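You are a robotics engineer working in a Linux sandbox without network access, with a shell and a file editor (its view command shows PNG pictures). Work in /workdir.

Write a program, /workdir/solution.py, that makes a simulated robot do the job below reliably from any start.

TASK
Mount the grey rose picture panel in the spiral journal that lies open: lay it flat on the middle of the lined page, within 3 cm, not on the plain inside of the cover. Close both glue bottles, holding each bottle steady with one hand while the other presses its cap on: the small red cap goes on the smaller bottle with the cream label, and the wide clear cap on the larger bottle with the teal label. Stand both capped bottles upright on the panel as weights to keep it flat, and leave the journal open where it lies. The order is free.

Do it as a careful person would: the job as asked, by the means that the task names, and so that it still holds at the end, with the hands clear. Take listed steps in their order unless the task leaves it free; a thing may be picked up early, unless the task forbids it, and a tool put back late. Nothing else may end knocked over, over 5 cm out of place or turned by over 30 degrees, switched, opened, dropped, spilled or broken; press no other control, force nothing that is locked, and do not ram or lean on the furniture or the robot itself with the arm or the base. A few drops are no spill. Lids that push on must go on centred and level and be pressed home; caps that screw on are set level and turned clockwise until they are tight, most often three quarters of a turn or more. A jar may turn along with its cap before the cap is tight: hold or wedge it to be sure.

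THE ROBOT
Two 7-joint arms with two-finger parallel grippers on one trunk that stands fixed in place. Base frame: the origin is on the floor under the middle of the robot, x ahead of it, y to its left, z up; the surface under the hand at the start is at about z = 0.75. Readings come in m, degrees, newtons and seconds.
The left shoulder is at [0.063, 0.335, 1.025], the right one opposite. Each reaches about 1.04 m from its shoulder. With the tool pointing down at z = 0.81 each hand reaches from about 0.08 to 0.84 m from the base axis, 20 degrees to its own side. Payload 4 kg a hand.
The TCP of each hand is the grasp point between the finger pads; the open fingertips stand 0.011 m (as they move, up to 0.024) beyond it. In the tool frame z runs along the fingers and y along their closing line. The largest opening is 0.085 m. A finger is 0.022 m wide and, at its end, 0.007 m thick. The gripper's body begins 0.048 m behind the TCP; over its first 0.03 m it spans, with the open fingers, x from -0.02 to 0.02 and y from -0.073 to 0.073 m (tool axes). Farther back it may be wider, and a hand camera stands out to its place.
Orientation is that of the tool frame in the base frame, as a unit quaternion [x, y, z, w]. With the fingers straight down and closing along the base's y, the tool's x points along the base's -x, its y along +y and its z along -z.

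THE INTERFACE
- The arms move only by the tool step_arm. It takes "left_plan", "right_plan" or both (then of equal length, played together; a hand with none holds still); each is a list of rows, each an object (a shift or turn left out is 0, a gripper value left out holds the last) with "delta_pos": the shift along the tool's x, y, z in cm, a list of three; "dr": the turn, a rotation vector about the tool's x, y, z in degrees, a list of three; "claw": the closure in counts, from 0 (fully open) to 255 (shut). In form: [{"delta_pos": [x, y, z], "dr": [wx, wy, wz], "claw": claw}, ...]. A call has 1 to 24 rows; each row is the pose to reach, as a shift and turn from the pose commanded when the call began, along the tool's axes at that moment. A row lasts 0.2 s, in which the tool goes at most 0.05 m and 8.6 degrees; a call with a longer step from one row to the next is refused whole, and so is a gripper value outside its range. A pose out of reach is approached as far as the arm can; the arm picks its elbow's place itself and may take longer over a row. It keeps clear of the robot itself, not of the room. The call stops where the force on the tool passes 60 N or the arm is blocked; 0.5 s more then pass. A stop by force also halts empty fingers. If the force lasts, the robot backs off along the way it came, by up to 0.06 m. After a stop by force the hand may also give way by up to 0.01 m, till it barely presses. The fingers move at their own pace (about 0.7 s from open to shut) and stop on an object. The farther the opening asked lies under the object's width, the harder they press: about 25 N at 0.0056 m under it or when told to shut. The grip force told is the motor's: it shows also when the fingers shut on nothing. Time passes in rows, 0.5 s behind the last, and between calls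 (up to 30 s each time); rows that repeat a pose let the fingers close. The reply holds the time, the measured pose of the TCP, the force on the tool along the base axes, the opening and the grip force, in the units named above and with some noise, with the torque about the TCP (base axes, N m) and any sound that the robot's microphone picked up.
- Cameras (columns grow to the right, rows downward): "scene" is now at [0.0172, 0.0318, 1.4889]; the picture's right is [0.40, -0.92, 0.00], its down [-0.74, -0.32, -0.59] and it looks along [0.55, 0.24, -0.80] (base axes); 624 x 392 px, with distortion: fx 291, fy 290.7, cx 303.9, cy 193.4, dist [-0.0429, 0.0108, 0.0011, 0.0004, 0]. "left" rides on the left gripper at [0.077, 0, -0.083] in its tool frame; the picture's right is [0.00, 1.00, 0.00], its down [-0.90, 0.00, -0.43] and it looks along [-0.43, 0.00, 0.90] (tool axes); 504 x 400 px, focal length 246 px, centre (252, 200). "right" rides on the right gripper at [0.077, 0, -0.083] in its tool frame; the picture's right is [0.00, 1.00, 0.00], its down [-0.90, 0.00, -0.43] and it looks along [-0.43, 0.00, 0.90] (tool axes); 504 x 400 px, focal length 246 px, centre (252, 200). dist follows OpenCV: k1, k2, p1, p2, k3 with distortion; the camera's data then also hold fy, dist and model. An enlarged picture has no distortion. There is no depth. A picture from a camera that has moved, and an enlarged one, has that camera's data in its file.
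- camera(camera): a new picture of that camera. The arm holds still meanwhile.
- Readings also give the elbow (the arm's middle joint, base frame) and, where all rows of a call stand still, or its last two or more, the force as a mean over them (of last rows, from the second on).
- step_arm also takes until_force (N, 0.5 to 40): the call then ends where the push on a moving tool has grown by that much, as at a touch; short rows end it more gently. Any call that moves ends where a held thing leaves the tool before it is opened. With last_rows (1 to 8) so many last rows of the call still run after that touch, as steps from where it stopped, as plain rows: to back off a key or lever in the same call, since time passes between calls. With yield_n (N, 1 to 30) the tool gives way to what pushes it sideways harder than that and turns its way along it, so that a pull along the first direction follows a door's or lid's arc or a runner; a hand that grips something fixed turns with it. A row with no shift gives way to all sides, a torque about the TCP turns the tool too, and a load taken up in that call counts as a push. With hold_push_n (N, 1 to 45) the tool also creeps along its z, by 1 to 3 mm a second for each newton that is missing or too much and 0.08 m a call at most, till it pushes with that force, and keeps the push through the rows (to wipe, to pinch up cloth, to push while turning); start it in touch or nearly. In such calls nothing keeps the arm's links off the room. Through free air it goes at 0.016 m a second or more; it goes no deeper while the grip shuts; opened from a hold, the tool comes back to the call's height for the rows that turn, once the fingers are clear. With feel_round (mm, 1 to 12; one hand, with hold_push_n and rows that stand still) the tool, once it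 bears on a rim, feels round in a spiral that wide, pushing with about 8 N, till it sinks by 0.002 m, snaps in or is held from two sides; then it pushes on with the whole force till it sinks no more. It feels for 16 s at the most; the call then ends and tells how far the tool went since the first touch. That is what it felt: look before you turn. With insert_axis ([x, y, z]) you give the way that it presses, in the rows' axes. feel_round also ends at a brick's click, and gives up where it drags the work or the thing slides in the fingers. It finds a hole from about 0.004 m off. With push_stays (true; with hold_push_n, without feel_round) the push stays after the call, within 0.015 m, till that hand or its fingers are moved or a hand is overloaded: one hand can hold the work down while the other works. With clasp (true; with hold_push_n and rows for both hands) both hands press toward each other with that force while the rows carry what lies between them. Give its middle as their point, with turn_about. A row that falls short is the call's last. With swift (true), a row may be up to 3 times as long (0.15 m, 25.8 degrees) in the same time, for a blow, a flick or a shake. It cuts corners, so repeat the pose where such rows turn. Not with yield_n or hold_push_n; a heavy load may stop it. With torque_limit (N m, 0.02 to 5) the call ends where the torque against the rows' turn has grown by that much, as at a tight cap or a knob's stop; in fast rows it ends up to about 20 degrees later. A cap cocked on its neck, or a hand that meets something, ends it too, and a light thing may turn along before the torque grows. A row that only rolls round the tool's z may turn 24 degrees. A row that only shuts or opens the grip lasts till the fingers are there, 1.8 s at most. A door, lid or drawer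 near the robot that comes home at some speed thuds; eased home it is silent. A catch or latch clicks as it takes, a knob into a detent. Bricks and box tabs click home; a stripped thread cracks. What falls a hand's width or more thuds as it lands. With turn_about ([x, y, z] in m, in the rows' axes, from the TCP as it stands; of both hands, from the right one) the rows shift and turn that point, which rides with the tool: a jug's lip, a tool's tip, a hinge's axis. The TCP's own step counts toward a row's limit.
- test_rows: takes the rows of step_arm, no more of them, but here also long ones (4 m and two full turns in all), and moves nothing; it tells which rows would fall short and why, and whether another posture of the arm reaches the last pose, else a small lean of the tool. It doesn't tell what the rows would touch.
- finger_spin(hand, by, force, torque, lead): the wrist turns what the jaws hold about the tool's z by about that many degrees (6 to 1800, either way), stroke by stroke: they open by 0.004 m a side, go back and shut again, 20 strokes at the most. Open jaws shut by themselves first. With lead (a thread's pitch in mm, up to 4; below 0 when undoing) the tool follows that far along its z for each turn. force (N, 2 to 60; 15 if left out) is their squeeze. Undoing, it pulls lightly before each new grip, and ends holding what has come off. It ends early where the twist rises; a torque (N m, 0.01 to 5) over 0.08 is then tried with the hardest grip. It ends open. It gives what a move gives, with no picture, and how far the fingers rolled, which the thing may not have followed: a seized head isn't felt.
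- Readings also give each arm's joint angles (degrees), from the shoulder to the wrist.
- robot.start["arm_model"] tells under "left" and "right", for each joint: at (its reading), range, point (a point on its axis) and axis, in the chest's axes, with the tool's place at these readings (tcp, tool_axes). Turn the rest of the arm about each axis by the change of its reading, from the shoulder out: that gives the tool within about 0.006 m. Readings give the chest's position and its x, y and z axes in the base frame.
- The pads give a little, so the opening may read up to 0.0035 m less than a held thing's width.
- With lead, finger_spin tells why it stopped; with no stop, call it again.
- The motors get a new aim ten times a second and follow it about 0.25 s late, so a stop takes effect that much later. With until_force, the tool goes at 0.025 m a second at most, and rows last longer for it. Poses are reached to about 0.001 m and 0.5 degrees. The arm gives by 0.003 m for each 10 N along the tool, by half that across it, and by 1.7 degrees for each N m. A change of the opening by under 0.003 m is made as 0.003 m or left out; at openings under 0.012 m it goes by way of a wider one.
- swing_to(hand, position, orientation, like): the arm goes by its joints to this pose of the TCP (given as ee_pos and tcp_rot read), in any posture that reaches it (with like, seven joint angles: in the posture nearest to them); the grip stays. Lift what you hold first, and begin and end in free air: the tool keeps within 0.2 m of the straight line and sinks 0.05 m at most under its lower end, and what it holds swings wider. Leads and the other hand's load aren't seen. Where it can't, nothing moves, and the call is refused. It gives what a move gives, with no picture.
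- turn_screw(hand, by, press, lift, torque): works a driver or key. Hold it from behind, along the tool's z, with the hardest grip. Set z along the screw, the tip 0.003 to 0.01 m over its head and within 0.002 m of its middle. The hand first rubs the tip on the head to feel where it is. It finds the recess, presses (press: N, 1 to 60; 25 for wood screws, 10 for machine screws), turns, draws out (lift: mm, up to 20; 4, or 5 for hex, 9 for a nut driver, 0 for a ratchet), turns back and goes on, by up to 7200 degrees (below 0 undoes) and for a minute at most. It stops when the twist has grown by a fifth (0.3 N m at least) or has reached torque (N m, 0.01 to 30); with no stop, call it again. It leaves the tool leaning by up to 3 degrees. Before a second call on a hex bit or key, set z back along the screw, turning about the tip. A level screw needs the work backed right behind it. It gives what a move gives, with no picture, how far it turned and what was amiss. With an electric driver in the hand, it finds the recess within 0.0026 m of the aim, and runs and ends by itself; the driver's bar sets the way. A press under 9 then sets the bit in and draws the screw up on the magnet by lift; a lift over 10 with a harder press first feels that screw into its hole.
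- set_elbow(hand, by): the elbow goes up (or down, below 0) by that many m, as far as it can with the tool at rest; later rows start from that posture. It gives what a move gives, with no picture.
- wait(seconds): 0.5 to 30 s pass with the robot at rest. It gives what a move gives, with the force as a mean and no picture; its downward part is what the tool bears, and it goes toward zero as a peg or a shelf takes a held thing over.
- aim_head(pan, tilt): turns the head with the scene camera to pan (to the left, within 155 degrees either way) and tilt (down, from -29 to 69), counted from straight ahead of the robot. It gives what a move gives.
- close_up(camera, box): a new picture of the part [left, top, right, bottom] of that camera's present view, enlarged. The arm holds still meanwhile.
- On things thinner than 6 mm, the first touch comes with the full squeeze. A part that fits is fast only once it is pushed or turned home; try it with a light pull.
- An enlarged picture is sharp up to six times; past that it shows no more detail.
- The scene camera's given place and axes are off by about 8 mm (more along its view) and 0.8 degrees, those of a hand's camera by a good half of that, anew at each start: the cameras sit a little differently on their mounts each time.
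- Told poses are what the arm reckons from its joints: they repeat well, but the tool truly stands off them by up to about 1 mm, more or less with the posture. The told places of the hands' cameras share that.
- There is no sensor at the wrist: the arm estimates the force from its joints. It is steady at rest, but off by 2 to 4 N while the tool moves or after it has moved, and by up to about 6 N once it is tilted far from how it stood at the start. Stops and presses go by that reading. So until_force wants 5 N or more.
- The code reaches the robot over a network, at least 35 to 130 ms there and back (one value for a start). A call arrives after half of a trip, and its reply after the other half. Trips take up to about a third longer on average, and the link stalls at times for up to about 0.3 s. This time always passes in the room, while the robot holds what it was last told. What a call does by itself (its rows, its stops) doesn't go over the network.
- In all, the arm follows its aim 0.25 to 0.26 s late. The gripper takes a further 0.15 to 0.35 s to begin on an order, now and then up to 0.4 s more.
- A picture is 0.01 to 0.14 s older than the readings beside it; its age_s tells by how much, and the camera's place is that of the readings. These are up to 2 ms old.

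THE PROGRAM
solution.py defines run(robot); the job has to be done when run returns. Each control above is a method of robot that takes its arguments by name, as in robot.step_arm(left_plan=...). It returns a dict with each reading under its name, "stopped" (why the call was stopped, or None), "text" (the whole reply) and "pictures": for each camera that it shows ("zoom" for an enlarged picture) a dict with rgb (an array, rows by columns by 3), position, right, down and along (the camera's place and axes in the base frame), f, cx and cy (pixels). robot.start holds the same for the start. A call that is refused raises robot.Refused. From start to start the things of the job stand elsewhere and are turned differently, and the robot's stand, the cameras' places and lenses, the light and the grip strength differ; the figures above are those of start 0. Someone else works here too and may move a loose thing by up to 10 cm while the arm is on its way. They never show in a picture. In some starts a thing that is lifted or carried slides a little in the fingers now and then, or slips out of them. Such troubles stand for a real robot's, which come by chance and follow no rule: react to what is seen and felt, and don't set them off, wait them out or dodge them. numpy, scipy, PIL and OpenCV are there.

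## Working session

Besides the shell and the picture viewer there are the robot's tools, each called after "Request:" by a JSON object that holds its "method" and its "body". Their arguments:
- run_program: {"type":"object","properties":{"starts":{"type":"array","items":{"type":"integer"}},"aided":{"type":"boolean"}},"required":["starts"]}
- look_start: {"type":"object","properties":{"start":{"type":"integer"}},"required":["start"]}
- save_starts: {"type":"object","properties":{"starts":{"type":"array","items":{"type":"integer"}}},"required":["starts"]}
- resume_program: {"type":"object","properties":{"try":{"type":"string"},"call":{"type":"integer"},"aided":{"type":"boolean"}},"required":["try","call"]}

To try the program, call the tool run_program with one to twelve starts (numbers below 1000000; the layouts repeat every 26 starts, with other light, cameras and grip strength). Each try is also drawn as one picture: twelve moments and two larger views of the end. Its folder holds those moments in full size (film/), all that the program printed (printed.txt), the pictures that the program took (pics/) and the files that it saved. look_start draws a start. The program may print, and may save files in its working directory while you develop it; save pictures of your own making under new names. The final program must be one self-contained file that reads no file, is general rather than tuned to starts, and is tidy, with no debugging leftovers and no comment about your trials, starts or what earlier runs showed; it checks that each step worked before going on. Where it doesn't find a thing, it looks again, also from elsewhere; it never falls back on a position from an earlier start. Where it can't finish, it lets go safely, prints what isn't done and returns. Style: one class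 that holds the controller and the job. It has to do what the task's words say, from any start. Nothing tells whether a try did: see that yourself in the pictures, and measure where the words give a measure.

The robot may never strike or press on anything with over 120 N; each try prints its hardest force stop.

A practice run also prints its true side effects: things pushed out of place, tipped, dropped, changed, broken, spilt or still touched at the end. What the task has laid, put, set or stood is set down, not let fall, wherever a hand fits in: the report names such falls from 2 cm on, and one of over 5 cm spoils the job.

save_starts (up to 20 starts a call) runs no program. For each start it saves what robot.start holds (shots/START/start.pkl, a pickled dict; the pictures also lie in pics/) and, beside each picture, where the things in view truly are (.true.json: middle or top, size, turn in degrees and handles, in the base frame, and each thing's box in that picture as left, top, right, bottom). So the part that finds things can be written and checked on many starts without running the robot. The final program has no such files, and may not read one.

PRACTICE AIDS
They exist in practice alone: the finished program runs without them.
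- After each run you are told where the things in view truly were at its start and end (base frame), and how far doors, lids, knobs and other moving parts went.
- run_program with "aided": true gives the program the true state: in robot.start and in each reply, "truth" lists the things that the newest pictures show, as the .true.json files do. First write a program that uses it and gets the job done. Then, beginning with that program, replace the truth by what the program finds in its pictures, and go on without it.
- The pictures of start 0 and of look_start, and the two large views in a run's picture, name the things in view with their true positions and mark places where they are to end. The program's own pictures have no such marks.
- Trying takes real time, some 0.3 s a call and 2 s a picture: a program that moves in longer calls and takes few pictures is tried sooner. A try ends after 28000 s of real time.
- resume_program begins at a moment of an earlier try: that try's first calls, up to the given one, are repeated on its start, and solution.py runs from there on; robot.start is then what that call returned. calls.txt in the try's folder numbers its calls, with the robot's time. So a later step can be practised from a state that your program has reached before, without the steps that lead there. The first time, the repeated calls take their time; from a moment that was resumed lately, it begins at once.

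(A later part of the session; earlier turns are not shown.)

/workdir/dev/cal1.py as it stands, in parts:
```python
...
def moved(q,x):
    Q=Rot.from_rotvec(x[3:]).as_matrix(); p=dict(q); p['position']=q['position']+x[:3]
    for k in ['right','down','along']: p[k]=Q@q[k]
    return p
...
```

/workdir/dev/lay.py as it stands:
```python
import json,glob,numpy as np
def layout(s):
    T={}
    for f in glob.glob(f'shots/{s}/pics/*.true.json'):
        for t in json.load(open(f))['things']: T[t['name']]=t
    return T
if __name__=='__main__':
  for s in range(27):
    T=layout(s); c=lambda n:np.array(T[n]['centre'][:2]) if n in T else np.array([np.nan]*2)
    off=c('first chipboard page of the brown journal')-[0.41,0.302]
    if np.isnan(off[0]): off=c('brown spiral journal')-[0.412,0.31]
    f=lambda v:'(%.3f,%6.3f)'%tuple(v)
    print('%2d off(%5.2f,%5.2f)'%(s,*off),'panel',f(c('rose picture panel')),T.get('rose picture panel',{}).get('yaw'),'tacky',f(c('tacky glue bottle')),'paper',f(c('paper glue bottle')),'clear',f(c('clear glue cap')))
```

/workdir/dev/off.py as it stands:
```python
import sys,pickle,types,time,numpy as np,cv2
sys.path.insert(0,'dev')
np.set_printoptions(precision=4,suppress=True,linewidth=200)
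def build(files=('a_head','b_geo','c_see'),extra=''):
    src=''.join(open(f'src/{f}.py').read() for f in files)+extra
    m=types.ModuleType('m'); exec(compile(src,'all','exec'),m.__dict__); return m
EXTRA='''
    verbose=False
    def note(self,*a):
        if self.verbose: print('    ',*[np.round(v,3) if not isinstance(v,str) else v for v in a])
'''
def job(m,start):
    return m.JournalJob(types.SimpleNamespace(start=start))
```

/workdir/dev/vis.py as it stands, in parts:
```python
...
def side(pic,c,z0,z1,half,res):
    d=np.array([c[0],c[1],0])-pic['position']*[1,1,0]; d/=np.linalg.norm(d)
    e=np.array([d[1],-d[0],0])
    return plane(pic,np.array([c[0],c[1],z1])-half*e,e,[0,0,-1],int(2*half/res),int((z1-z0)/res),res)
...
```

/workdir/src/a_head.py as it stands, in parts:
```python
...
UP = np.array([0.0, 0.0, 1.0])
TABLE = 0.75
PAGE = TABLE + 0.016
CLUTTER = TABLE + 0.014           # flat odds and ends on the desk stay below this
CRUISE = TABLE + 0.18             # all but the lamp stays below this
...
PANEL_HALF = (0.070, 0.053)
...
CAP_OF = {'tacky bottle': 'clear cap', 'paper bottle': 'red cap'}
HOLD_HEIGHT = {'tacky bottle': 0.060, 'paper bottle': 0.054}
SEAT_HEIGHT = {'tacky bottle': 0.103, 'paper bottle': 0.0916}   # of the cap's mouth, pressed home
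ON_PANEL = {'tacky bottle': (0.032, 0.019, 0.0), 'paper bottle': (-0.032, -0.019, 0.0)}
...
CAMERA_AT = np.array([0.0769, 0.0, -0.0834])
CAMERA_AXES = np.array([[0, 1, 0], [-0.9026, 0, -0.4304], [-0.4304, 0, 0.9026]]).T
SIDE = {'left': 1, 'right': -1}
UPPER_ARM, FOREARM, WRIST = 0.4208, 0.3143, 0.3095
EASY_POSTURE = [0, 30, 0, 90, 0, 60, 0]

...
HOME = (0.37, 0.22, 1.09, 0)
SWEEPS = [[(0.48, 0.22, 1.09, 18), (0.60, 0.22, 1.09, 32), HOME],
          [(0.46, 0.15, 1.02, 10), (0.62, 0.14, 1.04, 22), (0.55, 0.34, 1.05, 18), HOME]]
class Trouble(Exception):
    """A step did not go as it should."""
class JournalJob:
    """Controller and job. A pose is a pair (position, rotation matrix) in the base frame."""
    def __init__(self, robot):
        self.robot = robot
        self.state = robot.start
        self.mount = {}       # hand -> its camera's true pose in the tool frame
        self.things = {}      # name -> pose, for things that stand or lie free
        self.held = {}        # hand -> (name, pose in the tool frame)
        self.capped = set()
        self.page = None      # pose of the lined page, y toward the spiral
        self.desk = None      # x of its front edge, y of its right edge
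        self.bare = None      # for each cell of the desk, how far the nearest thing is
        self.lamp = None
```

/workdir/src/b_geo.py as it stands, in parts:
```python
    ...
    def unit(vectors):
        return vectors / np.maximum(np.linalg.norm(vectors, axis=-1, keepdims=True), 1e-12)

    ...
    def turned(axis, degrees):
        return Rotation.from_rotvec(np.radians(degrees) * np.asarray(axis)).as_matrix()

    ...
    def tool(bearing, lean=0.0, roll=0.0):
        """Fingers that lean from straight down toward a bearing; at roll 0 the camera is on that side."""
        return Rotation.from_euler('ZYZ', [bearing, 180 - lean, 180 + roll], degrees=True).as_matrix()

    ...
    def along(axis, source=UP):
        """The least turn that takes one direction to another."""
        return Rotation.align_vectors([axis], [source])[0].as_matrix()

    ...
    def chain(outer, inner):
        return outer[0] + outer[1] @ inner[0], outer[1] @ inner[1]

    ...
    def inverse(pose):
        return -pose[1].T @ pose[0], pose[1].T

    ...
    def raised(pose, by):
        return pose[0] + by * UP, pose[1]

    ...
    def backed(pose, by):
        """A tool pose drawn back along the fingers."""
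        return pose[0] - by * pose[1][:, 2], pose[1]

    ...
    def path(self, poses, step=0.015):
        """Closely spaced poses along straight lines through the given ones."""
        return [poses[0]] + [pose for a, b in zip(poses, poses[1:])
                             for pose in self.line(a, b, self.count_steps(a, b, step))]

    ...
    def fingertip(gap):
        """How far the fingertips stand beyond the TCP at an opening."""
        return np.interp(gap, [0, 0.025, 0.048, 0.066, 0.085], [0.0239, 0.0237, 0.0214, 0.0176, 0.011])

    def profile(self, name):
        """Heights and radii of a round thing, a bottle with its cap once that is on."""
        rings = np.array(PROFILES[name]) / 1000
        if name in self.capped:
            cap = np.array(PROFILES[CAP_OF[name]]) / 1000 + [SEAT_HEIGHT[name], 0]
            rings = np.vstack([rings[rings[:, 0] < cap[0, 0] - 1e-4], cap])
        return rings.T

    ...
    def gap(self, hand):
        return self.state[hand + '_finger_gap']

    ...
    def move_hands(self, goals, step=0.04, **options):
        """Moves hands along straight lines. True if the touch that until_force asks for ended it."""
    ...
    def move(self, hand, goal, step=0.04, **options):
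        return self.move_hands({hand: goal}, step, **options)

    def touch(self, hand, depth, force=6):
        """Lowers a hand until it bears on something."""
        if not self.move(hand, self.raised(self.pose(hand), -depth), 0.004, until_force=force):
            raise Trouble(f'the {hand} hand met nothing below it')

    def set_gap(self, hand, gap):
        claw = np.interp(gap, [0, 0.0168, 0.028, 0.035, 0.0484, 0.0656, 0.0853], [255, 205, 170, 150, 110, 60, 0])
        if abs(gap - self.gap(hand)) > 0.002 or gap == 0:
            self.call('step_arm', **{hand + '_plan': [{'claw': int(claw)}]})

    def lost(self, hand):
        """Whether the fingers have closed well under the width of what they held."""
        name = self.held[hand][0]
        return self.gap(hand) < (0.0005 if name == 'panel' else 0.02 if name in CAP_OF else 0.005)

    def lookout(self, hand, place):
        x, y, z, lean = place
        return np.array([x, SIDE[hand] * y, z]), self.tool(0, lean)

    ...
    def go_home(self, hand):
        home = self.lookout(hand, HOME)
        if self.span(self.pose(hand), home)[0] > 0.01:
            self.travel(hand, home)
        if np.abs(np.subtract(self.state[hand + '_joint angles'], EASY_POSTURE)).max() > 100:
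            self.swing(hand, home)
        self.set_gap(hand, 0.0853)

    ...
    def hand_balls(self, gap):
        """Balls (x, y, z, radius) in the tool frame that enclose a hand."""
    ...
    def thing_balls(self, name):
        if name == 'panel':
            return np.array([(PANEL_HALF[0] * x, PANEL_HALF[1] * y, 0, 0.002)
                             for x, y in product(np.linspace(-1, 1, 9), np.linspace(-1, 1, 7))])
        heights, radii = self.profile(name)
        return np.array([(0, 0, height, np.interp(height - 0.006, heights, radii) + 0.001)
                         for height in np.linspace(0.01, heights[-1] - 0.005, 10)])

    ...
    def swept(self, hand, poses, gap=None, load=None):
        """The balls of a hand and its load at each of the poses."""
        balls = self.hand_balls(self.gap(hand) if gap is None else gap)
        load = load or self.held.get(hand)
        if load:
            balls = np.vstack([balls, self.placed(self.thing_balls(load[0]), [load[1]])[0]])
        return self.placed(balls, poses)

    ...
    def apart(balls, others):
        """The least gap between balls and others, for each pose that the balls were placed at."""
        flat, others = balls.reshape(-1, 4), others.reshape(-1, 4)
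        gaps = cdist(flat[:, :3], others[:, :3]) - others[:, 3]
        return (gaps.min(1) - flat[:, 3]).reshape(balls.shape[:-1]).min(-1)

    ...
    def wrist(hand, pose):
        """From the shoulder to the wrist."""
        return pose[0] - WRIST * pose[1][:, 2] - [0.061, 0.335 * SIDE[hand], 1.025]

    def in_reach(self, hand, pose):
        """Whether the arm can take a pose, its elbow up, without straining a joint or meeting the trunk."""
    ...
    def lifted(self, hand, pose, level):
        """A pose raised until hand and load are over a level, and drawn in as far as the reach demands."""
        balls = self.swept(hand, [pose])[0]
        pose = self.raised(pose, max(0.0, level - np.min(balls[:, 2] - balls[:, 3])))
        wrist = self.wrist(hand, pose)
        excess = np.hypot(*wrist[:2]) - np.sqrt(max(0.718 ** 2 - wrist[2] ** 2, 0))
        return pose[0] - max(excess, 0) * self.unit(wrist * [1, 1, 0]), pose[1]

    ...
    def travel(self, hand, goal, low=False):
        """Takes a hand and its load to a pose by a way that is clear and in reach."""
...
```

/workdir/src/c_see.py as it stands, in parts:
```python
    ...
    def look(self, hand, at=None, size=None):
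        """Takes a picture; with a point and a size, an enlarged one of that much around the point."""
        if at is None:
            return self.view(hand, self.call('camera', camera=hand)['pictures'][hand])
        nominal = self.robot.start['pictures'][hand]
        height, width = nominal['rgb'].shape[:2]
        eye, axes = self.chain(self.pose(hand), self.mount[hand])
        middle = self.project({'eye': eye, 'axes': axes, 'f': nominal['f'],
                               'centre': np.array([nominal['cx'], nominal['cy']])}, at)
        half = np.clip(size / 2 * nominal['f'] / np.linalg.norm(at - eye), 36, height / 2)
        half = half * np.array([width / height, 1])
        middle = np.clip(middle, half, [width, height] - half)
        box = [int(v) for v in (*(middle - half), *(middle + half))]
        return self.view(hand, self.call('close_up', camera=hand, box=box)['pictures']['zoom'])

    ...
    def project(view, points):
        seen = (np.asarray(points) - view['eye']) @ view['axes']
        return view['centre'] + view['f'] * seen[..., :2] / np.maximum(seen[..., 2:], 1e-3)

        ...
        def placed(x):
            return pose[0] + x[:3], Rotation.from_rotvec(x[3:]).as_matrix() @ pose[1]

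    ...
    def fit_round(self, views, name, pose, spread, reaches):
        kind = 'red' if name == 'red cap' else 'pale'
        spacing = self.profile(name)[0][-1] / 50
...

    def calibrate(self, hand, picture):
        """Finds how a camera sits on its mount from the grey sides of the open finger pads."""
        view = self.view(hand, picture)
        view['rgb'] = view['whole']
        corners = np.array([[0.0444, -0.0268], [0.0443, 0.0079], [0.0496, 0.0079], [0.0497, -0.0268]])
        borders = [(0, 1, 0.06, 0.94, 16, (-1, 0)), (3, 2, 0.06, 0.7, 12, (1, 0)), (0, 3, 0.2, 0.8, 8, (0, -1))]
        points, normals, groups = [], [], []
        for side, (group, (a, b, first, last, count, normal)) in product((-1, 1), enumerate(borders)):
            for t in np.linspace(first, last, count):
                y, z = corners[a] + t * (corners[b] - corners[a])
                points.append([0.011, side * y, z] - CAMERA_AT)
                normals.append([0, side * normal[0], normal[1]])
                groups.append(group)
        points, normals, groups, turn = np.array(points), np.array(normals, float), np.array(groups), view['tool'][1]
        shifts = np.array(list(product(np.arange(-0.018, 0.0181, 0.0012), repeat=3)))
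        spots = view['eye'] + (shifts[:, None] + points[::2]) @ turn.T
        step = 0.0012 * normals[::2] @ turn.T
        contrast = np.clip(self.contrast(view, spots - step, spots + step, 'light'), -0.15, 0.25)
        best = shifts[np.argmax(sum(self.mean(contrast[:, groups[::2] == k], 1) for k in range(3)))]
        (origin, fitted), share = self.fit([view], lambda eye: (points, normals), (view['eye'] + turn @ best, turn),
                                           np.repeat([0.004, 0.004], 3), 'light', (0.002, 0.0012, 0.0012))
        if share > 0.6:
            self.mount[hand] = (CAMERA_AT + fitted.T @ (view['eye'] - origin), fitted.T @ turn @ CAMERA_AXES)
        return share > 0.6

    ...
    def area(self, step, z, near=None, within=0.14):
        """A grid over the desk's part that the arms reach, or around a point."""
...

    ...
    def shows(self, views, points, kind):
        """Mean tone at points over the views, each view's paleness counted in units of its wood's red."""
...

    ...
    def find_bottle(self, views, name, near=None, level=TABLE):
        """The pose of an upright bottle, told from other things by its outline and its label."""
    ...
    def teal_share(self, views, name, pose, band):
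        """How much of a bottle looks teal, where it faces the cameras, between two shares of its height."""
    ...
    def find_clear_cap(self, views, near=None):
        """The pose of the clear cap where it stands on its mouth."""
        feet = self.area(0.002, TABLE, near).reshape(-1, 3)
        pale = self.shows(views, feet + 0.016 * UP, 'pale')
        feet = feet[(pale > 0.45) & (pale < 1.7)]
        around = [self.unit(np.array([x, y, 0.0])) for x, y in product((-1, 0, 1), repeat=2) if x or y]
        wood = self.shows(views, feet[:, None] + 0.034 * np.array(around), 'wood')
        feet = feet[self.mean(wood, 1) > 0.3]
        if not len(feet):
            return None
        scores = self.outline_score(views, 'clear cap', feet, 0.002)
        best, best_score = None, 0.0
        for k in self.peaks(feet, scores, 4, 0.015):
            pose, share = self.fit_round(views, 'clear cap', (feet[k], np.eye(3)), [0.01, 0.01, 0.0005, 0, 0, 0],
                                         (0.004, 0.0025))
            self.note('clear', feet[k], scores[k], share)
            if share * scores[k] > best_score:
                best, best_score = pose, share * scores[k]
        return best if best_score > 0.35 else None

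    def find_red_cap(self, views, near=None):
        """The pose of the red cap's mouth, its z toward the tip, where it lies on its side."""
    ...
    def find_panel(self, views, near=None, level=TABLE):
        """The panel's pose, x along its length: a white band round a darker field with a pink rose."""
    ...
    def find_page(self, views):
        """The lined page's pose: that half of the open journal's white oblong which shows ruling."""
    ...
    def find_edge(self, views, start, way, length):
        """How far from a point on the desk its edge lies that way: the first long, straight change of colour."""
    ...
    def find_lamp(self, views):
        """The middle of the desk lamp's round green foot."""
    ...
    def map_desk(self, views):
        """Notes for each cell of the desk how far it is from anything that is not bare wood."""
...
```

```bash
cd /workdir && python3 - <<'EOF'
s=open('/workdir/src/c_see.py').read()
s=s.replace('''        pale = self.shows(views, feet + 0.016 * UP, 'pale')
        feet = feet[(pale > 0.45) & (pale < 1.7)]
''','''        pale = self.shows(views, feet + 0.016 * UP, 'pale')
        feet = feet[(pale > 0.45) & (pale < 1.7) & (np.linalg.norm(feet - SHOULDER['left'], axis=1) < 0.93)]
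''')
open('/workdir/src/c_see.py','w').write(s)
s=open('/workdir/src/a_head.py').read()
s=s.replace("SIDE = {'left': 1, 'right': -1}\n","SIDE = {'left': 1, 'right': -1}\nSHOULDER = {hand: np.array([0.061, 0.335 * side, 1.025]) for hand, side in SIDE.items()}\n")
open('/workdir/src/a_head.py','w').write(s)
s=open('/workdir/src/b_geo.py').read()
s=s.replace("- [0.061, 0.335 * SIDE[hand], 1.025]","- SHOULDER[hand]")
open('/workdir/src/b_geo.py','w').write(s)
EOF
cat > src/d_job.py <<'EOF'

    def find(self, name, views, near=None):
        if name == 'panel':
            return self.find_panel(views, self.page[0], PAGE) or self.find_panel(views, near)
        if name in CAP_OF:
            return self.find_bottle(views, name, near)
        return self.find_clear_cap(views, near) if name == 'clear cap' else self.find_red_cap(views, near)

    def find_room(self, views):
        """Finds what stays in place: the desk's edges, the lamp and the lined page."""
        middle = np.array([0.5, -0.1, TABLE])
        front, right = (self.find_edge(views, middle, -way, length) for way, length in zip(np.eye(3), (0.5, 0.34)))
        self.lamp = self.find_lamp(views)
        page = self.find_page(views)
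        if front and right and page:
            self.desk, self.page = middle[:2] - [front, right - 0.003], page
            self.note('room', self.desk, self.lamp, page[0], self.bearing(page[1][:, 1]))
        return self.page is not None

    def still_stands(self, name, views):
        """Whether a capped bottle's colours show where they should."""
        pose = self.things[name]
        if name == 'tacky bottle':
            share = self.teal_share(views, name, pose, (0.11, 0.35))
            self.note('stands', name, share)
            return share > 0.25
        cap = self.raised(pose, SEAT_HEIGHT[name])
        share = self.fit_round(views, 'red cap', cap, [0.005, 0.005, 0.002, 0, 0, 0], (0.008, 0.004, 0.002))[1]
        self.note('stands', name, share)
        return share > 0.5

    def survey(self):
        """Looks over the desk with both hands' cameras, also from elsewhere, until all things are found."""
        for hand in SIDE:
            self.go_home(hand)
        views, found = [], {}
        wanted = ['panel', *CAP_OF] + [cap for name, cap in CAP_OF.items() if name not in self.capped]
        for sweep in SWEEPS:
            for place in sweep:
                self.move_hands({hand: self.lookout(hand, place) for hand in SIDE})
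                views += [self.look(hand) for hand in SIDE]
            self.checkpoint('survey', views)
            if self.page is None and not self.find_room(views):
                continue
            for name in wanted:
                stays = name in CAP_OF and self.on_panel(name) and self.still_stands(name, views)
                found[name] = self.things[name] if stays else found.get(name) or self.find(name, views)
            if all(found.values()):
                break
        if self.page is None:
            raise Trouble('the journal or the edges of the desk were not found')
        self.things = {name: pose for name, pose in found.items() if pose}
        self.map_desk(views)
        self.note('survey', *[v for name, pose in self.things.items() for v in (name, pose[0])])

    def look_again(self, hand, name):
        """Finds a thing anew from where a hand is, and tells how far it is from where it was."""
        was = self.things[name]
        pose = None
        if name != 'panel':
            top = self.profile(name)[0][-1]
            view = self.look(hand, was[0] + top / 2 * was[1][:, 2], top + 0.03)
            upright = was[1][2, 2] > 0.9
            spread = [0.005, 0.005, 0.0005, 0, 0, 0] if upright else [0.005, 0.005, 0.0005, 0.01, 0.01, 0.2]
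            pose, share = self.fit_round([view], name, was, spread, (0.006, 0.003, 0.0015))
            self.note('again', name, 1000 * (pose[0] - was[0]), share)
            pose = pose if share > 0.5 else None
        pose = pose or self.find(name, [self.look(hand)], was[0])
        if pose is None:
            raise Trouble(f'the {name} is not where it was')
        self.things[name] = pose
        return np.linalg.norm(pose[0] - was[0])

    # ------------------------------------------------------------------ taking and setting down

    def best_grasp(self, hand, name, grasps, but=()):
        """Of (pose, cost) pairs, the one in reach with the best mix of room and cost, and its room."""
        obstacles, best = self.obstacles(hand, (name, *but)), None
        for grasp, cost in grasps:
            poses = [self.backed(grasp, by) for by in (0, 0.03, 0.06, 0.1)]
            if self.in_reach(hand, poses[0]) and self.in_reach(hand, poses[-1]):
                room = self.apart(self.swept(hand, poses, self.opening(name)), obstacles).min()
                if best is None or min(room, 0.03) - cost > best[0]:
                    best = (min(room, 0.03) - cost, grasp, room)
        if best is None:
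            raise Trouble(f'the {name} is out of reach')
        return best[1:]

    def opening(self, name):
        return {'tacky bottle': 0.070, 'paper bottle': 0.062, 'clear cap': 0.035, 'red cap': 0.026}[name]

    def holding(self, name, foot, bearing):
        """The pose in which the right hand holds an upright bottle by its body."""
        turn = self.tool(bearing, 70)
        return foot + HOLD_HEIGHT[name] * UP - 0.003 * turn[:, 2], turn

    def bottle_grasp(self, name):
        grasps = [(self.holding(name, self.things[name][0], bearing), 0.0002 * abs(bearing - 60))
                  for bearing in range(-40, 135, 5)]
        return self.best_grasp('right', name, grasps)

    def cap_grasp(self, cap, but=()):
        """From above: a standing cap by its top, a lying one near its mouth and leaning as reach demands."""
        mouth, turn = self.things[cap]
        axis, tip, grasps = turn[:, 2], self.fingertip(0), []
        if axis[2] > 0.9:
            height = tip + (0.0176 if cap == 'clear cap' else 0.004)
            for bearing in range(-120, 150, 15):
                grasps.append(((mouth + height * UP, self.tool(bearing)), 0.0001 * abs(bearing - 45)))
        else:
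            level, radius = self.unit(axis * [1, 1, 0]), self.profile(cap)[1][0]
            droop = np.degrees(np.arcsin(-axis[2]))
            for lean, roll in product((0, 4, 8, 12), range(-26, 27, 2)):
                turn = self.turned(level, roll) @ self.tool(self.bearing(axis), -droop - lean)
                depth = (radius - (radius + 0.008) * abs(np.sin(np.radians(roll)))) / np.cos(np.radians(roll))
                grasps.append(((mouth + 0.014 * axis - (tip - depth + 0.002) * turn[:, 2], turn),
                               0.001 * abs(roll) - 0.0003 * lean))
        return self.best_grasp('left', cap, grasps, but)

    def reach_for(self, hand, name, choose):
        """Brings the open fingers round a thing, looking again on the way in case it has been moved."""
        self.set_gap(hand, self.opening(name))
        for _ in range(3):
            grasp, room = choose(name)
            if room < 0.003:
                raise Trouble(f'no room to take the {name}')
            self.travel(hand, self.backed(grasp, 0.1))
            for back in (0.04, 0.0):
                was = self.things[name]
                if self.look_again(hand, name) > 0.012:
                    break
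                if self.things[name][1][2, 2] > 0.9:
                    grasp = (grasp[0] + self.things[name][0] - was[0], grasp[1])
                else:
                    grasp = self.chain(self.things[name], self.chain(self.inverse(was), grasp))
                self.move(hand, self.backed(grasp, back), 0.015)
            else:
                return
            self.move(hand, self.backed(grasp, 0.1))
        raise Trouble(f'the {name} keeps changing its place')

    def grip(self, hand, name):
        self.set_gap(hand, 0)
        self.held[hand] = (name, self.chain(self.inverse(self.pose(hand)), self.things.pop(name)))
        self.note('grip', name, self.gap(hand) * 1000, 1000 * self.held[hand][1][0])
        if self.lost(hand):
            raise Trouble(f'the {name} is not in the fingers')

    def in_hand(self, hand):
        return self.chain(self.pose(hand), self.held[hand][1])

    def release(self, hand):
        """Opens the fingers, gently at first, and draws them back."""
        name = self.held[hand][0]
        self.things[name] = self.in_hand(hand)
        del self.held[hand]
        self.set_gap(hand, self.gap(hand) + 0.012)
        self.move(hand, self.backed(self.pose(hand), 0.07), 0.015)

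    def take_bottle(self, name):
        grasp, room = self.bottle_grasp(name)
        if room < 0.008:
            self.make_room(self.swept('right', [grasp, self.backed(grasp, 0.1)]), name)
        self.reach_for('right', name, self.bottle_grasp)
        self.grip('right', name)

    def carry_bottle(self, foot, bearing):
        """Carries the held bottle low over the desk and sets it down upright, still held."""
        name = self.held['right'][0]
        goal = self.holding(name, foot, bearing)
        start = self.pose('right')
        lift = max(foot[2], self.in_hand('right')[0][2], CLUTTER - 0.008) + 0.014
        self.move('right', self.raised(start, lift - self.in_hand('right')[0][2]), 0.01)
        self.travel('right', self.raised(goal, lift - foot[2]), low=True)
        self.touch('right', lift - foot[2] + 0.012)
        origin = self.in_hand('right')[0]
        self.note('down', name, 1000 * (origin - foot))
        self.held['right'] = (name, self.chain(self.inverse(self.pose('right')), (np.r_[origin[:2], foot[2]], np.eye(3))))

    def free_spots(self, name, ideal):
        """Bare places on the desk for a bottle, the nearest to an ideal one first."""
        spots = self.area(0.004, TABLE)[::4, ::4][self.bare[::4, ::4] > 0.034]
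        others = [pose[0] for other, pose in self.things.items() if other != name]
        spots = spots[cdist(spots, others).min(1) > 0.09] if others else spots
        return spots[np.argsort(np.linalg.norm(spots[:, :2] - ideal, axis=1))]

    def can_hold(self, name, foot, bearing, room):
        """Whether the right hand has the reach and the room to set a bottle down and draw back."""
        poses = [self.backed(self.holding(name, foot, bearing), by) for by in (0, 0.07)]
        return all(self.in_reach('right', pose) for pose in poses) and self.apart(
            self.placed(self.hand_balls(0.055), poses), self.obstacles('right', (name,))).min() > room

    def make_room(self, balls, but=None):
        """Sets aside any bottle that stands where a hand or its load has to go."""
        for name in CAP_OF:
            if name == but or name not in self.things or self.on_panel(name):
                continue
            if self.apart(self.placed(self.thing_balls(name), [self.things[name]]), balls)[0] > 0.012:
                continue
            self.note('park', name)
            self.reach_for('right', name, self.bottle_grasp)
            self.grip('right', name)
            for foot, bearing in product(self.free_spots(name, self.page[0][:2] + [0.27, -0.22]), (60, 40, 80, 20)):
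                clear = self.apart(self.placed(self.thing_balls(name), [(foot, np.eye(3))]), balls)[0] > 0.04
                if clear and self.can_hold(name, foot, bearing, 0.02):
                    break
            else:
                raise Trouble(f'no place to set the {name} aside')
            self.carry_bottle(foot, bearing)
            self.release('right')

    # ------------------------------------------------------------------ the panel

    def panel_frame(self):
        """The panel's pose with its y to the robot's left, and its half width that way."""
        centre, turn = self.things['panel']
        quarters = round((90 - self.bearing(turn[:, 1])) / 90)
        return (centre, turn @ self.turned(UP, 90 * quarters)), PANEL_HALF[1 - quarters % 2]

    def panel_off_page(self):
        return self.page[0] - self.things['panel'][0]

    def push_poses(self):
        """Where two fingertips start and end a push that leaves the panel's side over the desk's right edge."""
        (centre, turn), half = self.panel_frame()
        y = self.desk[1] + half - 0.035
        drift = 0.33 * abs(centre[1] - y)
        x = np.clip(self.desk[0] + 0.14, centre[0] - drift, centre[0] + drift)
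        height = TABLE + self.fingertip(0.066)
        first = centre + (half + 0.02) * turn[:, 1]
        return ((np.r_[first[:2], height], self.tool(self.bearing(-turn[:, 1]))),
                (np.array([x, y + half + 0.011, height]), self.tool(-90)))

    def push_panel(self):
        hand = 'right'
        self.set_gap(hand, 0.066)
        for _ in range(3):
            self.make_room(self.swept(hand, self.path(self.push_poses()), 0.066,
                                      ('panel', (np.array([0.064, 0, 0.017]), self.turned(UP, 90)))))
            self.set_gap(hand, 0.066)
            self.travel(hand, self.raised(self.push_poses()[0], 0.17))
            if self.look_again(hand, 'panel') < 0.015:
                break
        first, last = self.push_poses()
        self.travel(hand, self.raised(first, 0.03))
        self.move(hand, self.raised(first, 0.008), 0.02)
        self.touch(hand, 0.02, 5)
        level = self.pose(hand)[0][2]
        self.call('step_arm', right_plan=[{}] * 3, hold_push_n=8)
        self.move(hand, (np.r_[last[0][:2], level], last[1]), 0.015, hold_push_n=8)
        self.things['panel'] = (last[0] * [1, 1, 0] + [0, -0.064, TABLE + 0.001], self.things['panel'][1])
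        origin, turn = self.pose(hand)
        self.move(hand, (origin + [0, 0.006, 0.02], turn), 0.01)
        self.move(hand, (origin + [0, 0.02, 0.2], turn))
        self.look_again(hand, 'panel')

    def overhang(self):
        (centre, _), half = self.panel_frame()
        return self.desk[1] - (centre[1] - half)

    def panel_grasp(self):
        """Fingers level with the desk's top, one over and one under the overhanging side."""
        (centre, turn), half = self.panel_frame()
        pinch = np.r_[(centre - (half - 0.02) * turn[:, 1])[:2], TABLE + 0.0005]
        for skew in range(2, 26, 4):
            grasp = self.backed((pinch, self.tool(self.bearing(turn[:, 1]) - skew, 90, 90)), self.fingertip(0))
            if self.in_reach('right', grasp) and self.in_reach('right', self.backed(grasp, 0.05)):
                return grasp
        raise Trouble('the panel is out of reach at the edge')

    def laying_pose(self, in_hand, half):
        """The tool's pose when the panel slopes down to the page with its far side in place."""
        slope = self.page[1] @ self.turned([1, 0, 0], -35)
        far = self.page[0] + half * self.page[1][:, 1] + 0.0025 * UP
        return self.chain((far - half * slope[:, 1], slope), self.inverse(in_hand))

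    def lay_panel(self):
        hand, toward = 'right', self.page[1][:, 1]
        laying = (self.page[0] - 0.085 * toward + 0.03 * UP, self.tool(self.bearing(toward), 55, 90))
        beside = [(laying[0] - 0.02 * self.page[1][:, 0] * side, laying[1]) for side in (-1, 1)]
        self.make_room(self.swept(hand, beside, 0.017))
        for _ in range(3):
            if 0.026 < self.overhang() and abs(self.bearing(self.panel_frame()[0][1][:, 0])) < 12:
                break
            self.push_panel()
            self.note('overhang', self.overhang())
        else:
            raise Trouble('the panel did not come to overhang the edge')
        self.checkpoint('pushed')
        grasp, (frame, half) = self.panel_grasp(), self.panel_frame()
        self.things['panel'] = frame
        self.set_gap(hand, 0.028)
        steep = self.turned(grasp[1][:, 0] * np.sign(np.cross(grasp[1][:, 0], grasp[1][:, 2])[2]), -45) @ grasp[1]
        self.travel(hand, (self.backed(grasp, 0.08)[0] + 0.11 * UP, steep))
        self.move(hand, self.backed(grasp, 0.05))
        self.move(hand, grasp, 0.015)
        self.grip(hand, 'panel')
        laying = self.laying_pose(self.held[hand][1], half)
        self.move(hand, self.raised(grasp, 0.03), 0.01)
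        self.move(hand, (grasp[0] + (laying[0][2] + 0.028 - grasp[0][2]) * UP, laying[1]), 0.015)
        self.travel(hand, self.raised(laying, 0.028), low=True)
        self.move(hand, laying, 0.006)
        if self.lost(hand):
            raise Trouble('the panel slipped from the fingers')
        del self.held[hand]
        self.set_gap(hand, 0.0168)
        under = laying[1][:, 1] * -np.sign(laying[1][2, 1])
        tip = self.page[0] - (half - 0.013) * toward + 0.004 * UP
        resting = self.backed((tip - 0.016 * under, laying[1]), self.fingertip(0))
        self.move(hand, resting, 0.006)
        self.move(hand, (resting[0] - 0.03 * toward, resting[1]), 0.004)
        self.move(hand, self.raised(self.pose(hand), 0.05), 0.02)

    def nudge_panel(self):
        """Draws the panel to the middle of the page with two fingertips on top of it."""
        hand = 'left'
        self.set_gap(hand, 0.048)
        above = (self.things['panel'][0] + (self.fingertip(0.048) + 0.012) * UP, self.tool(0))
        self.travel(hand, above)
        self.touch(hand, 0.025, 5)
        origin, turn = self.pose(hand)
        self.move(hand, (origin + self.panel_off_page() * [1, 1, 0], turn), 0.005, hold_push_n=6)
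        self.move(hand, self.raised(self.pose(hand), 0.04), 0.02)

    # ------------------------------------------------------------------ the bottles

    def capping_pose(self, in_hand, mouth, bearing):
        """The left hand's pose with the cap upright, its camera facing the hand that holds the bottle."""
        turn = self.along(UP, in_hand[1][:, 2])
        facing = bearing if turn[2, 2] < -0.7 else bearing - 180
        turn = self.turned(UP, facing - self.bearing(turn @ [1, 0, 1])) @ turn
        return mouth - turn @ in_hand[0], turn

    def capping_place(self, name, fetch):
        """A bare spot where both hands have room to cap the held bottle, and the holding hand's bearing."""
        cap = CAP_OF[name]
        load = (cap, self.chain(self.inverse(fetch), self.things[cap]))
        fetching = self.swept('left', [fetch, self.backed(fetch, 0.1)], self.opening(cap))
        others = self.obstacles('left', (name, cap))[len(self.swept('right', [fetch])[0]):]
        standing = self.things[cap][1][2, 2] > 0.9
        ideal = self.page[0][:2] + ([0.13, -0.27] if standing else [0.21, -0.22])
        for foot, bearing in product(self.free_spots(name, ideal), (55, 40, 70, 85) if standing else (70, 60, 80)):
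            poses = [self.capping_pose(load[1], foot + (SEAT_HEIGHT[name] + by) * UP, bearing) for by in (0, 0.05)]
            poses.append(self.backed(poses[0], 0.07))
            if not all(self.in_reach('left', pose) for pose in poses) or not self.can_hold(name, foot, bearing, 0.02):
                continue
            holder = self.swept('right', [self.holding(name, foot, bearing)])
            if min(self.apart(self.swept('left', poses, 0.03, load), others).min(), self.apart(holder, fetching)[0]) > 0.025:
                return foot, bearing
        raise Trouble(f'no place to cap the {name}')

    def take_cap(self, cap):
        self.reach_for('left', cap, self.cap_grasp)
        if self.things[cap][1][2, 2] < 0.9:
            self.set_gap('left', 2 * self.profile(cap)[1][0] + 0.004)
            self.touch('left', 0.01, 5)
        self.grip('left', cap)
        self.move('left', self.backed(self.pose('left'), 0.03), 0.01)

    def sight_cap(self, name):
        """Measures the cap in the fingers and the bottle under it with both cameras."""
        cap, mouth, bottle = CAP_OF[name], self.in_hand('left'), self.in_hand('right')
        views = [self.look(hand, mouth[0], 0.075) for hand in SIDE]
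        self.checkpoint('sight', views)
        seen, share = self.fit_round(views, cap, mouth, [0.003, 0.003, 0.003, 0.06, 0.06, 0], (0.005, 0.0025, 0.0012))
        self.note('cap', 1000 * (seen[0] - mouth[0]), seen[1][:2, 2] * 57.3, share)
        if share > 0.4:
            self.held['left'] = (cap, self.chain(self.inverse(self.pose('left')), seen))
        seen, share = self.fit_round(views, name, bottle, [0.002, 0.002, 0.0005, 0, 0, 0], (0.003, 0.0012))
        self.note('bottle', 1000 * (seen[0] - bottle[0]), share)
        if share > 0.3:
            self.held['right'] = (name, self.chain(self.inverse(self.pose('right')), seen))

    def press_cap(self, name, bearing):
        """Lines the cap up over the nozzle by sight and presses it down until it snaps home."""
        def over(height):
            return self.capping_pose(self.held['left'][1], self.in_hand('right')[0] + height * UP, bearing)

        seat, top = SEAT_HEIGHT[name], self.profile(name)[0][-1]
        self.travel('left', over(top + 0.03))
        for height in (top + 0.007, (top + seat) / 2):
            self.move('left', over(height), 0.008)
            self.sight_cap(name)
            self.move('left', over(height), 0.008)
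        self.checkpoint('aligned')
        self.touch('left', top - seat, 5)
        self.note('touch', 1000 * (self.in_hand('left')[0] - self.in_hand('right')[0]))
        down = (self.pose('left')[1].T @ -UP).tolist()
        for push in (18, 28):
            reply = self.call('step_arm', left_plan=[{}] * 4, hold_push_n=push, feel_round=3, insert_axis=down)
            self.note('press', 1000 * (self.in_hand('left')[0] - self.in_hand('right')[0]), self.state['left_ft_force'])
            if 'snap' in reply['text']:
                return
        raise Trouble(f'the cap did not snap onto the {name}')

    def close_bottle(self, name):
        """Caps a bottle on the bare desk; the right hand holds it throughout and afterwards."""
        cap = CAP_OF[name]
        fetch, room = self.cap_grasp(cap, (name,))
        if room < 0.008:
            self.make_room(self.swept('left', [fetch, self.backed(fetch, 0.1)], self.opening(cap)), name)
            fetch = self.cap_grasp(cap, (name,))[0]
        self.take_bottle(name)
        foot, bearing = self.capping_place(name, fetch)
        self.note('station', foot, bearing)
        self.carry_bottle(foot, bearing)
        self.set_gap('right', self.gap('right') + 0.008)
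        self.set_gap('right', 0)
        self.checkpoint('held')
        self.take_cap(cap)
        self.press_cap(name, bearing)
        self.capped.add(name)
        self.release('left')
        del self.things[cap]
        self.go_home('left')
        self.checkpoint('capped')

    def stand_on_panel(self, name):
        if 'right' not in self.held:
            self.take_bottle(name)
        foot = self.things['panel'][0] + self.page[1] @ ON_PANEL[name]
        for room, bearing in product((0.012, 0.004), (70, 80, 60, 90, 50, 100)):
            if self.can_hold(name, foot, bearing, room):
                break
        else:
            raise Trouble(f'no room for the {name} on the panel')
        self.carry_bottle(foot, bearing)
        self.release('right')

    # ------------------------------------------------------------------ the job

    def panel_laid(self):
        return 'panel' in self.things and np.linalg.norm(self.panel_off_page()) < 0.018

    def on_panel(self, name):
        if name not in self.things or 'panel' not in self.things:
            return False
        offset = self.chain(self.inverse(self.things['panel']), self.things[name])[0]
        return bool(np.all(np.abs(offset) < [PANEL_HALF[0] - 0.015, PANEL_HALF[1] - 0.015, 0.008]))

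    def undone(self):
        """What is left to do, by the latest look."""
        return ([] if self.panel_laid() else ['lay the panel on the lined page']) + [
            task for name in CAP_OF for task, done in ((f'cap the {name}', name in self.capped),
                                                       (f'stand the {name} on the panel', self.on_panel(name)))
            if not done]

    def need(self, *names):
        for name in names:
            if name not in self.things:
                raise Trouble(f'the {name} was not found')

    def next_step(self):
        self.need('panel')
        if not self.panel_laid():
            return self.nudge_panel() if self.things['panel'][0][2] > PAGE - 0.005 else self.lay_panel()
        name = next(name for name in CAP_OF if name not in self.capped or not self.on_panel(name))
        self.need(name)
        if name not in self.capped:
            self.need(CAP_OF[name])
            self.close_bottle(name)
        return self.stand_on_panel(name)

    def let_go(self):
        """Frees both hands, setting down what they still hold."""
        for hand in list(SIDE):
            if hand in self.held and not self.lost(hand):
                self.touch(hand, 0.2)
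                self.release(hand)
            self.held.pop(hand, None)
            self.move(hand, self.lifted(hand, self.pose(hand), CRUISE))

    def prepare(self):
        """Calibrates the hands' cameras and rolls the wrists to the middle of their range."""
        pictures = {hand: self.robot.start['pictures'][hand] for hand in SIDE}
        rolls = {hand: -self.state[hand + '_joint angles'][6] for hand in SIDE}
        for hand in SIDE:
            self.calibrate(hand, pictures[hand])
        self.call('step_arm', **{hand + '_plan': [{'dr': [0, 0, rolls[hand] * row / 8]} for row in range(1, 9)]
                                 for hand in SIDE})
        for hand in SIDE:
            self.move(hand, self.lookout(hand, HOME))
            if hand not in self.mount and not self.calibrate(hand, self.call('camera', camera=hand)['pictures'][hand]):
                self.mount[hand] = (CAMERA_AT, CAMERA_AXES)

    def run(self):
        self.prepare()
        for _ in range(8):
            try:
                self.survey()
                if not self.undone():
                    print('The job is done.')
                    return
                self.checkpoint('step')
                self.next_step()
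            except (Trouble, self.robot.Refused) as trouble:
                print('Trouble:', trouble)
                self.debug_trouble()
                self.let_go()
        print('Not done:', '; '.join(self.undone()))


def run(robot):
    JournalJob(robot).run()
EOF
cat > dev/mk.py <<'EOF'
"""mk.py dev [resume TRY TAG [code]] | final"""
import sys,re,pickle,base64,glob,zlib
src=''.join(open(f'/workdir/src/{f}.py').read() for f in ('a_head','b_geo','c_see','d_job'))
HOOKS=r'''

import pickle, base64, zlib, traceback
np.set_printoptions(precision=3, suppress=True, linewidth=200)
KEYS = ('mount', 'things', 'held', 'capped', 'page', 'desk', 'bare', 'lamp')
class Stop(BaseException): pass
class Dev(JournalJob):
    calls = 0; log = None; STOP = %(stop)r; truth = {}
    def say(self, *a):
        if Dev.log is None: Dev.log = open('log.txt', 'w')
        print('[%%d t%%.0f]' %% (self.calls, self.state['time']), *a, file=Dev.log, flush=True)
    def note(self, *a):
        self.say(*[v if isinstance(v, (str, type(None))) else np.round(v, 3) for v in a])
    def call(self, control, **kw):
        r = JournalJob.call(self, control, **kw); self.calls += 1
        for t in r.get('truth') or []: self.truth[t['name']] = t
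        extra = [l for l in r['text'].split('\n') if not l.startswith(('time', 'left_', 'right_', 'chest', 'head pan', 'left joints', 'right joints', 'truth'))]
        if control in ('step_arm', 'swing_to'):
            for h in SIDE:
                if h + '_plan' in kw or kw.get('hand') == h:
                    self.say('  ', control[:5], h, np.array(r[h + '_ee_pos']), 'q', np.round(r[h + '_joint angles']).astype(int), 'F', r[h + '_ft_force'], 'gap', r[h + '_finger_gap'], ' | '.join(extra)[:300])
        return r
    def checkpoint(self, tag, views=None):
        self.say('== checkpoint', tag)
        d = {k: getattr(self, k) for k in self.__dict__ if k not in ('robot', 'calls', 'state')}
        d['state'] = {k: v for k, v in self.state.items() if k != 'pictures'}
        pack = None if views is None else [{k: (v.astype(np.float16) if k == 'rgb' else v) for k, v in w.items() if k != 'whole'} for w in views]
        open('cp_%%03d_%%s.pkl' %% (self.calls, tag), 'wb').write(zlib.compress(pickle.dumps({'job': d, 'views': pack, 'truth': dict(self.truth)}), 1))
    def debug_trouble(self):
        self.say(traceback.format_exc()[-700:])
        self.checkpoint('trouble')
        if self.STOP: raise Stop
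def run(robot):
    job = Dev(robot)
    try:
%(body)s
    except Stop: print('stopped for debugging')
    print('calls', job.calls, 'time', job.state['time'])
'''
if sys.argv[1]=='final':
    src=re.sub(r'(?m)^ *self\.(note|checkpoint|debug_trouble)\(.*\)\n','',src)
else:
    body='        job.run()'
    if len(sys.argv)>2:
        f=glob.glob(f'/workdir/runs/{sys.argv[2]}/cp_{sys.argv[3]}*.pkl')[0]
        d=pickle.loads(zlib.decompress(open(f,'rb').read()))['job']; d.pop('state'); n=int(f.split('cp_')[1][:3])
        blob=base64.b64encode(zlib.compress(pickle.dumps(d))).decode()
        code=sys.argv[4] if len(sys.argv)>4 else ''
        body=f"        job.__dict__.update(pickle.loads(zlib.decompress(base64.b64decode({blob!r})))); job.calls = {n}; job.prepare = lambda: None\n"
        if code: body+=f"        try: {code}\n        except Trouble as e: print('Trouble', e); job.debug_trouble(); job.let_go()\n"
        body+="        job.run()"
        print('resume at call',n)
    src+=HOOKS%dict(stop=sys.argv[1]=='stop',body=body)
open('/workdir/solution.py','w').write(src); compile(src,'s','exec'); print(len(src.splitlines()),'lines')
EOF
python3 - <<'EOF'
s=open('/workdir/src/c_see.py').read()
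s=s.replace('''        nominal = self.robot.start['pictures'][hand]
        height, width = nominal['rgb'].shape[:2]
        eye, axes = self.chain(self.pose(hand), self.mount[hand])
        middle = self.project({'eye': eye, 'axes': axes, 'f': nominal['f'],
                               'centre': np.array([nominal['cx'], nominal['cy']])}, at)
        half = np.clip(size / 2 * nominal['f'] / np.linalg.norm(at - eye), 36, height / 2)
''','''        f, centre, (height, width) = self.lens[hand]
        eye, axes = self.chain(self.pose(hand), self.mount[hand])
        middle = self.project({'eye': eye, 'axes': axes, 'f': f, 'centre': centre}, at)
        half = np.clip(size / 2 * f / np.linalg.norm(at - eye), 36, height / 2)
''')
s=s.replace('''        view['rgb'] = view['whole']
''','''        view['rgb'] = view['whole']
        self.lens[hand] = (view['f'], view['centre'], view['rgb'].shape[:2])
''')
open('/workdir/src/c_see.py','w').write(s)
s=open('/workdir/src/a_head.py').read()
s=s.replace("        self.things = {} ","        self.lens = {}        # hand -> its camera's focal length, centre and size\n        self.things = {} ")
open('/workdir/src/a_head.py','w').write(s)
EOF
python3 dev/mk.py stop; head -5 runs/008_start0/calls.txt | cut -c1-200; head -8 runs/009_start0/calls.txt | cut -c1-160; tail -3 runs/009_start0/calls.txt | cut -c1-160
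```

```text
1307 lines
1 9.9 s swing_to
2 11.4 s aim_head
3 11.5 s camera
4 25.4 s swing_to
5 26.7 s step_arm
1 2.0 s step_arm
2 2.1 s camera
3 2.1 s camera
4 3.9 s step_arm
5 3.9 s camera
6 4.0 s camera
7 4.0 s test_rows
8 4.1 s test_rows
7 4.0 s test_rows
8 4.1 s test_rows
9 4.1 s test_rows
```

```bash
cd /workdir && cat > dev/mock.py <<'EOF'
import sys; sys.path.insert(0,'dev')
from off import *
from lay import layout
import traceback
from scipy.spatial.transform import Rotation as Rot
m=build(('a_head','b_geo','c_see','d_job')); JJ=m.JournalJob; UP=m.UP
class Refused(Exception): pass
class Mock(JJ):
    verbose=False
    def __init__(s,n,seed=None):
        st=pickle.load(open(f'shots/{n}/start.pkl','rb')); st.pop('pictures')
        JJ.__init__(s,types.SimpleNamespace(start=st,Refused=Refused)); s.state=dict(st); s.notes=[]; s.t=0; s.high=0
        T=layout(n); c=lambda k,z:np.r_[T[k]['centre'][:2],z]
        off=c('clear glue cap',0)-[0.52,0.15,0]; s.off=off; I=np.eye(3)
        ax=s.turned(UP,-77)@[np.cos(0.12),0,-np.sin(0.12)]
        s.W={'panel':(c('rose picture panel',0.751),I),'tacky bottle':(c('tacky glue bottle',0.75),I),'paper bottle':(c('paper glue bottle',0.75),I),'clear cap':(c('clear glue cap',0.75),I),'red cap':(off+[0.811,0.239,0.76],s.along(ax))}
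        if seed is not None:
            rng=np.random.default_rng(seed); k=list(s.W)[rng.integers(5)]
            for _ in range(100):
                p=s.W[k][0]+s.turned(UP,rng.uniform(0,360))[:,0]*rng.uniform(0.04,0.1); r=p-off; mg=0.07 if k=='panel' else 0.025
                if r[0]>0.26+mg and r[0]<0.88 and r[1]>-0.38+mg and not(r[0]<0.54+mg and r[1]>0.2-mg) and all(np.linalg.norm((p-q[0])[:2])>(0.11 if 'panel' in (k,o) else 0.06) for o,q in s.W.items() if o!=k):
                    s.W[k]=(p,s.W[k][1]); s.notes.append('moved %s %s'%(k,np.round(p[:2],2))); break
        s.things=dict(s.W)
    def note(s,*a):
        if s.verbose: print('    ',*[np.round(v,3) if not isinstance(v,str) else v for v in a])
        if a[0] in('park','station'): s.notes.append(' '.join(str(np.round(v,2)) if not isinstance(v,str) else v for v in a))
        if a[0]=='way' and a[1] in s.held and s.held[a[1]][0] in ('panel',*m.CAP_OF) and a[2]>3: s.notes.append('HIGH '+s.held[a[1]][0])
    def checkpoint(s,*a): pass
    def debug_trouble(s): s.notes.append('TROUBLE '+traceback.format_exc().split('\n')[-2][-60:]); (s.verbose and traceback.print_exc()); raise StopIteration
    def prepare(s):
        for h in m.SIDE: s.setp(h,s.lookout(h,m.HOME)); s.state[h+'_joint angles']=m.EASY_POSTURE
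    def setp(s,h,p): s.state[h+'_ee_pos']=p[0]; s.state[h+'_tcp_rot']=Rot.from_matrix(p[1]).as_quat()
    def call(s,c,**kw):
        s.state['stopped']=None; s.state['text']='snap'
        if c=='swing_to': s.notes.append('SWING '+kw['hand']); s.setp(kw['hand'],(np.array(kw['position']),Rot.from_quat(kw['orientation']).as_matrix()))
        if c=='step_arm':
            for h in m.SIDE:
                if h+'_plan' in kw:
                    r=kw[h+'_plan'][-1]; s.t+=0.2*len(kw[h+'_plan'])+0.6; d=np.array(r.get('delta_pos',[0,0,0]))/100
                    if 'until_force' in kw: d=d*(1-0.012/max(np.linalg.norm(d),0.012)); s.state['stopped']='as was asked'
                    s.setp(h,s.chain(s.pose(h),(d,Rot.from_rotvec(r.get('dr',[0,0,0]),degrees=True).as_matrix())))
                    if 'claw' in r: s.state[h+'_finger_gap']=float(np.interp(r['claw'],[0,60,110,150,170,205,255],[0.0853,0.0656,0.0484,0.035,0.028,0.0168,0.04 if h=='right' and s.pose(h)[0][2]>0.78 else 0.013]))
        return s.state
    def look(s,*a): return None
    def sight_cap(s,n): pass
    def look_again(s,h,n): return 0
    def lay_panel(s):
        JJ.lay_panel(s); s.things['panel']=s.raised(s.page,0.001)
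    def survey(s):
        for h in m.SIDE: s.go_home(h)
        o=s.off; s.page=(o+[0.41,0.302,m.PAGE],s.turned(UP,-12)); s.desk=o[:2]+[0.28,-0.38]; s.lamp=o+[0.98,0.165,0.76]
        P=s.area(0.004,0.75); r=P-o; x,y=r[...,0],r[...,1]; box=lambda a,b,c,d:(x>a)&(x<b)&(y>c)&(y<d)
        occ=box(0.57,1,0.21,1)|box(0.57,0.62,-0.36,0.005)|box(0.68,0.72,-0.11,-0.06)|box(0.775,0.93,-0.26,-0.05)|(np.hypot(x-0.98,y-0.165)<0.085)|box(0.28,0.54,0.21,0.55)
        for k,p in s.things.items(): occ|=np.hypot(*(P-p[0])[...,:2].transpose(2,0,1))<(0.08 if k=='panel' else 0.03)
        occ[0]=occ[:,0]=True; s.bare=cv2.distanceTransform((~occ).astype(np.uint8),cv2.DIST_L2,5)*0.004
if __name__=='__main__':
    Mock.verbose=len(sys.argv)>3; import io,contextlib
    for n in eval(sys.argv[1]):
      for seed in eval(sys.argv[2]):
        J=Mock(n,None if seed is None else 100*n+seed); t0=time.time()
        try:
            with contextlib.redirect_stdout(sys.stdout if Mock.verbose else io.StringIO()): J.run()
        except StopIteration: pass
        if seed is None or J.undone() or any(k in ' '.join(J.notes) for k in('HIGH','SWING')): print(n,seed,'OK' if not J.undone() else 'FAIL','t%.0f cpu%.1f'%(J.t,time.time()-t0),'; '.join(J.notes))
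EOF
python3 dev/mock.py 'range(26)' '[None]'
```

```text
0 None OK t177 cpu0.2 station [0.54 0.04 0.75] 55; SWING right; station [0.62 0.08 0.75] 80
1 None FAIL t48 cpu0.3 park paper bottle; TROUBLE m.Trouble: no clear way for the right hand
2 None FAIL t29 cpu0.3 TROUBLE m.Trouble: no clear way for the right hand
3 None FAIL t30 cpu0.3 TROUBLE m.Trouble: no clear way for the right hand
4 None FAIL t51 cpu0.3 park paper bottle; TROUBLE m.Trouble: no clear way for the right hand
5 None OK t184 cpu0.3 station [0.51 0.07 0.75] 70; HIGH tacky bottle; station [0.65 0.08 0.75] 80
6 None OK t177 cpu0.2 station [0.54 0.04 0.75] 55; SWING right; station [0.62 0.08 0.75] 80
7 None OK t179 cpu0.1 station [0.59 0.04 0.75] 55; station [0.65 0.08 0.75] 80
8 None FAIL t34 cpu0.3 SWING right; TROUBLE m.Trouble: no clear way for the right hand
9 None FAIL t54 cpu0.4 park paper bottle; TROUBLE m.Trouble: no clear way for the right hand
10 None FAIL t32 cpu0.3 TROUBLE m.Trouble: no clear way for the right hand
11 None FAIL t49 cpu0.3 park paper bottle; TROUBLE m.Trouble: no clear way for the right hand
12 None FAIL t30 cpu0.3 TROUBLE m.Trouble: no clear way for the right hand
13 None OK t173 cpu0.3 station [ 0.59 -0.01  0.75] 55; station [0.67 0.02 0.75] 80
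14 None FAIL t30 cpu0.3 TROUBLE m.Trouble: no clear way for the right hand
15 None FAIL t34 cpu0.3 SWING right; TROUBLE m.Trouble: no clear way for the right hand
16 None FAIL t32 cpu0.3 TROUBLE m.Trouble: no clear way for the right hand
17 None FAIL t50 cpu0.3 park paper bottle; TROUBLE m.Trouble: no clear way for the right hand
18 None FAIL t28 cpu0.3 TROUBLE m.Trouble: no clear way for the right hand
19 None FAIL t32 cpu0.3 TROUBLE m.Trouble: no clear way for the right hand
20 None FAIL t31 cpu0.3 TROUBLE m.Trouble: no clear way for the right hand
21 None FAIL t32 cpu0.3 TROUBLE m.Trouble: no clear way for the right hand
22 None FAIL t28 cpu0.3 TROUBLE m.Trouble: no clear way for the right hand
23 None FAIL t30 cpu0.3 TROUBLE m.Trouble: no clear way for the right hand
24 None OK t178 cpu0.2 station [0.54 0.04 0.75] 55; SWING right; station [0.65 0.08 0.75] 80
25 None FAIL t30 cpu0.3 TROUBLE m.Trouble: no clear way for the right hand
```

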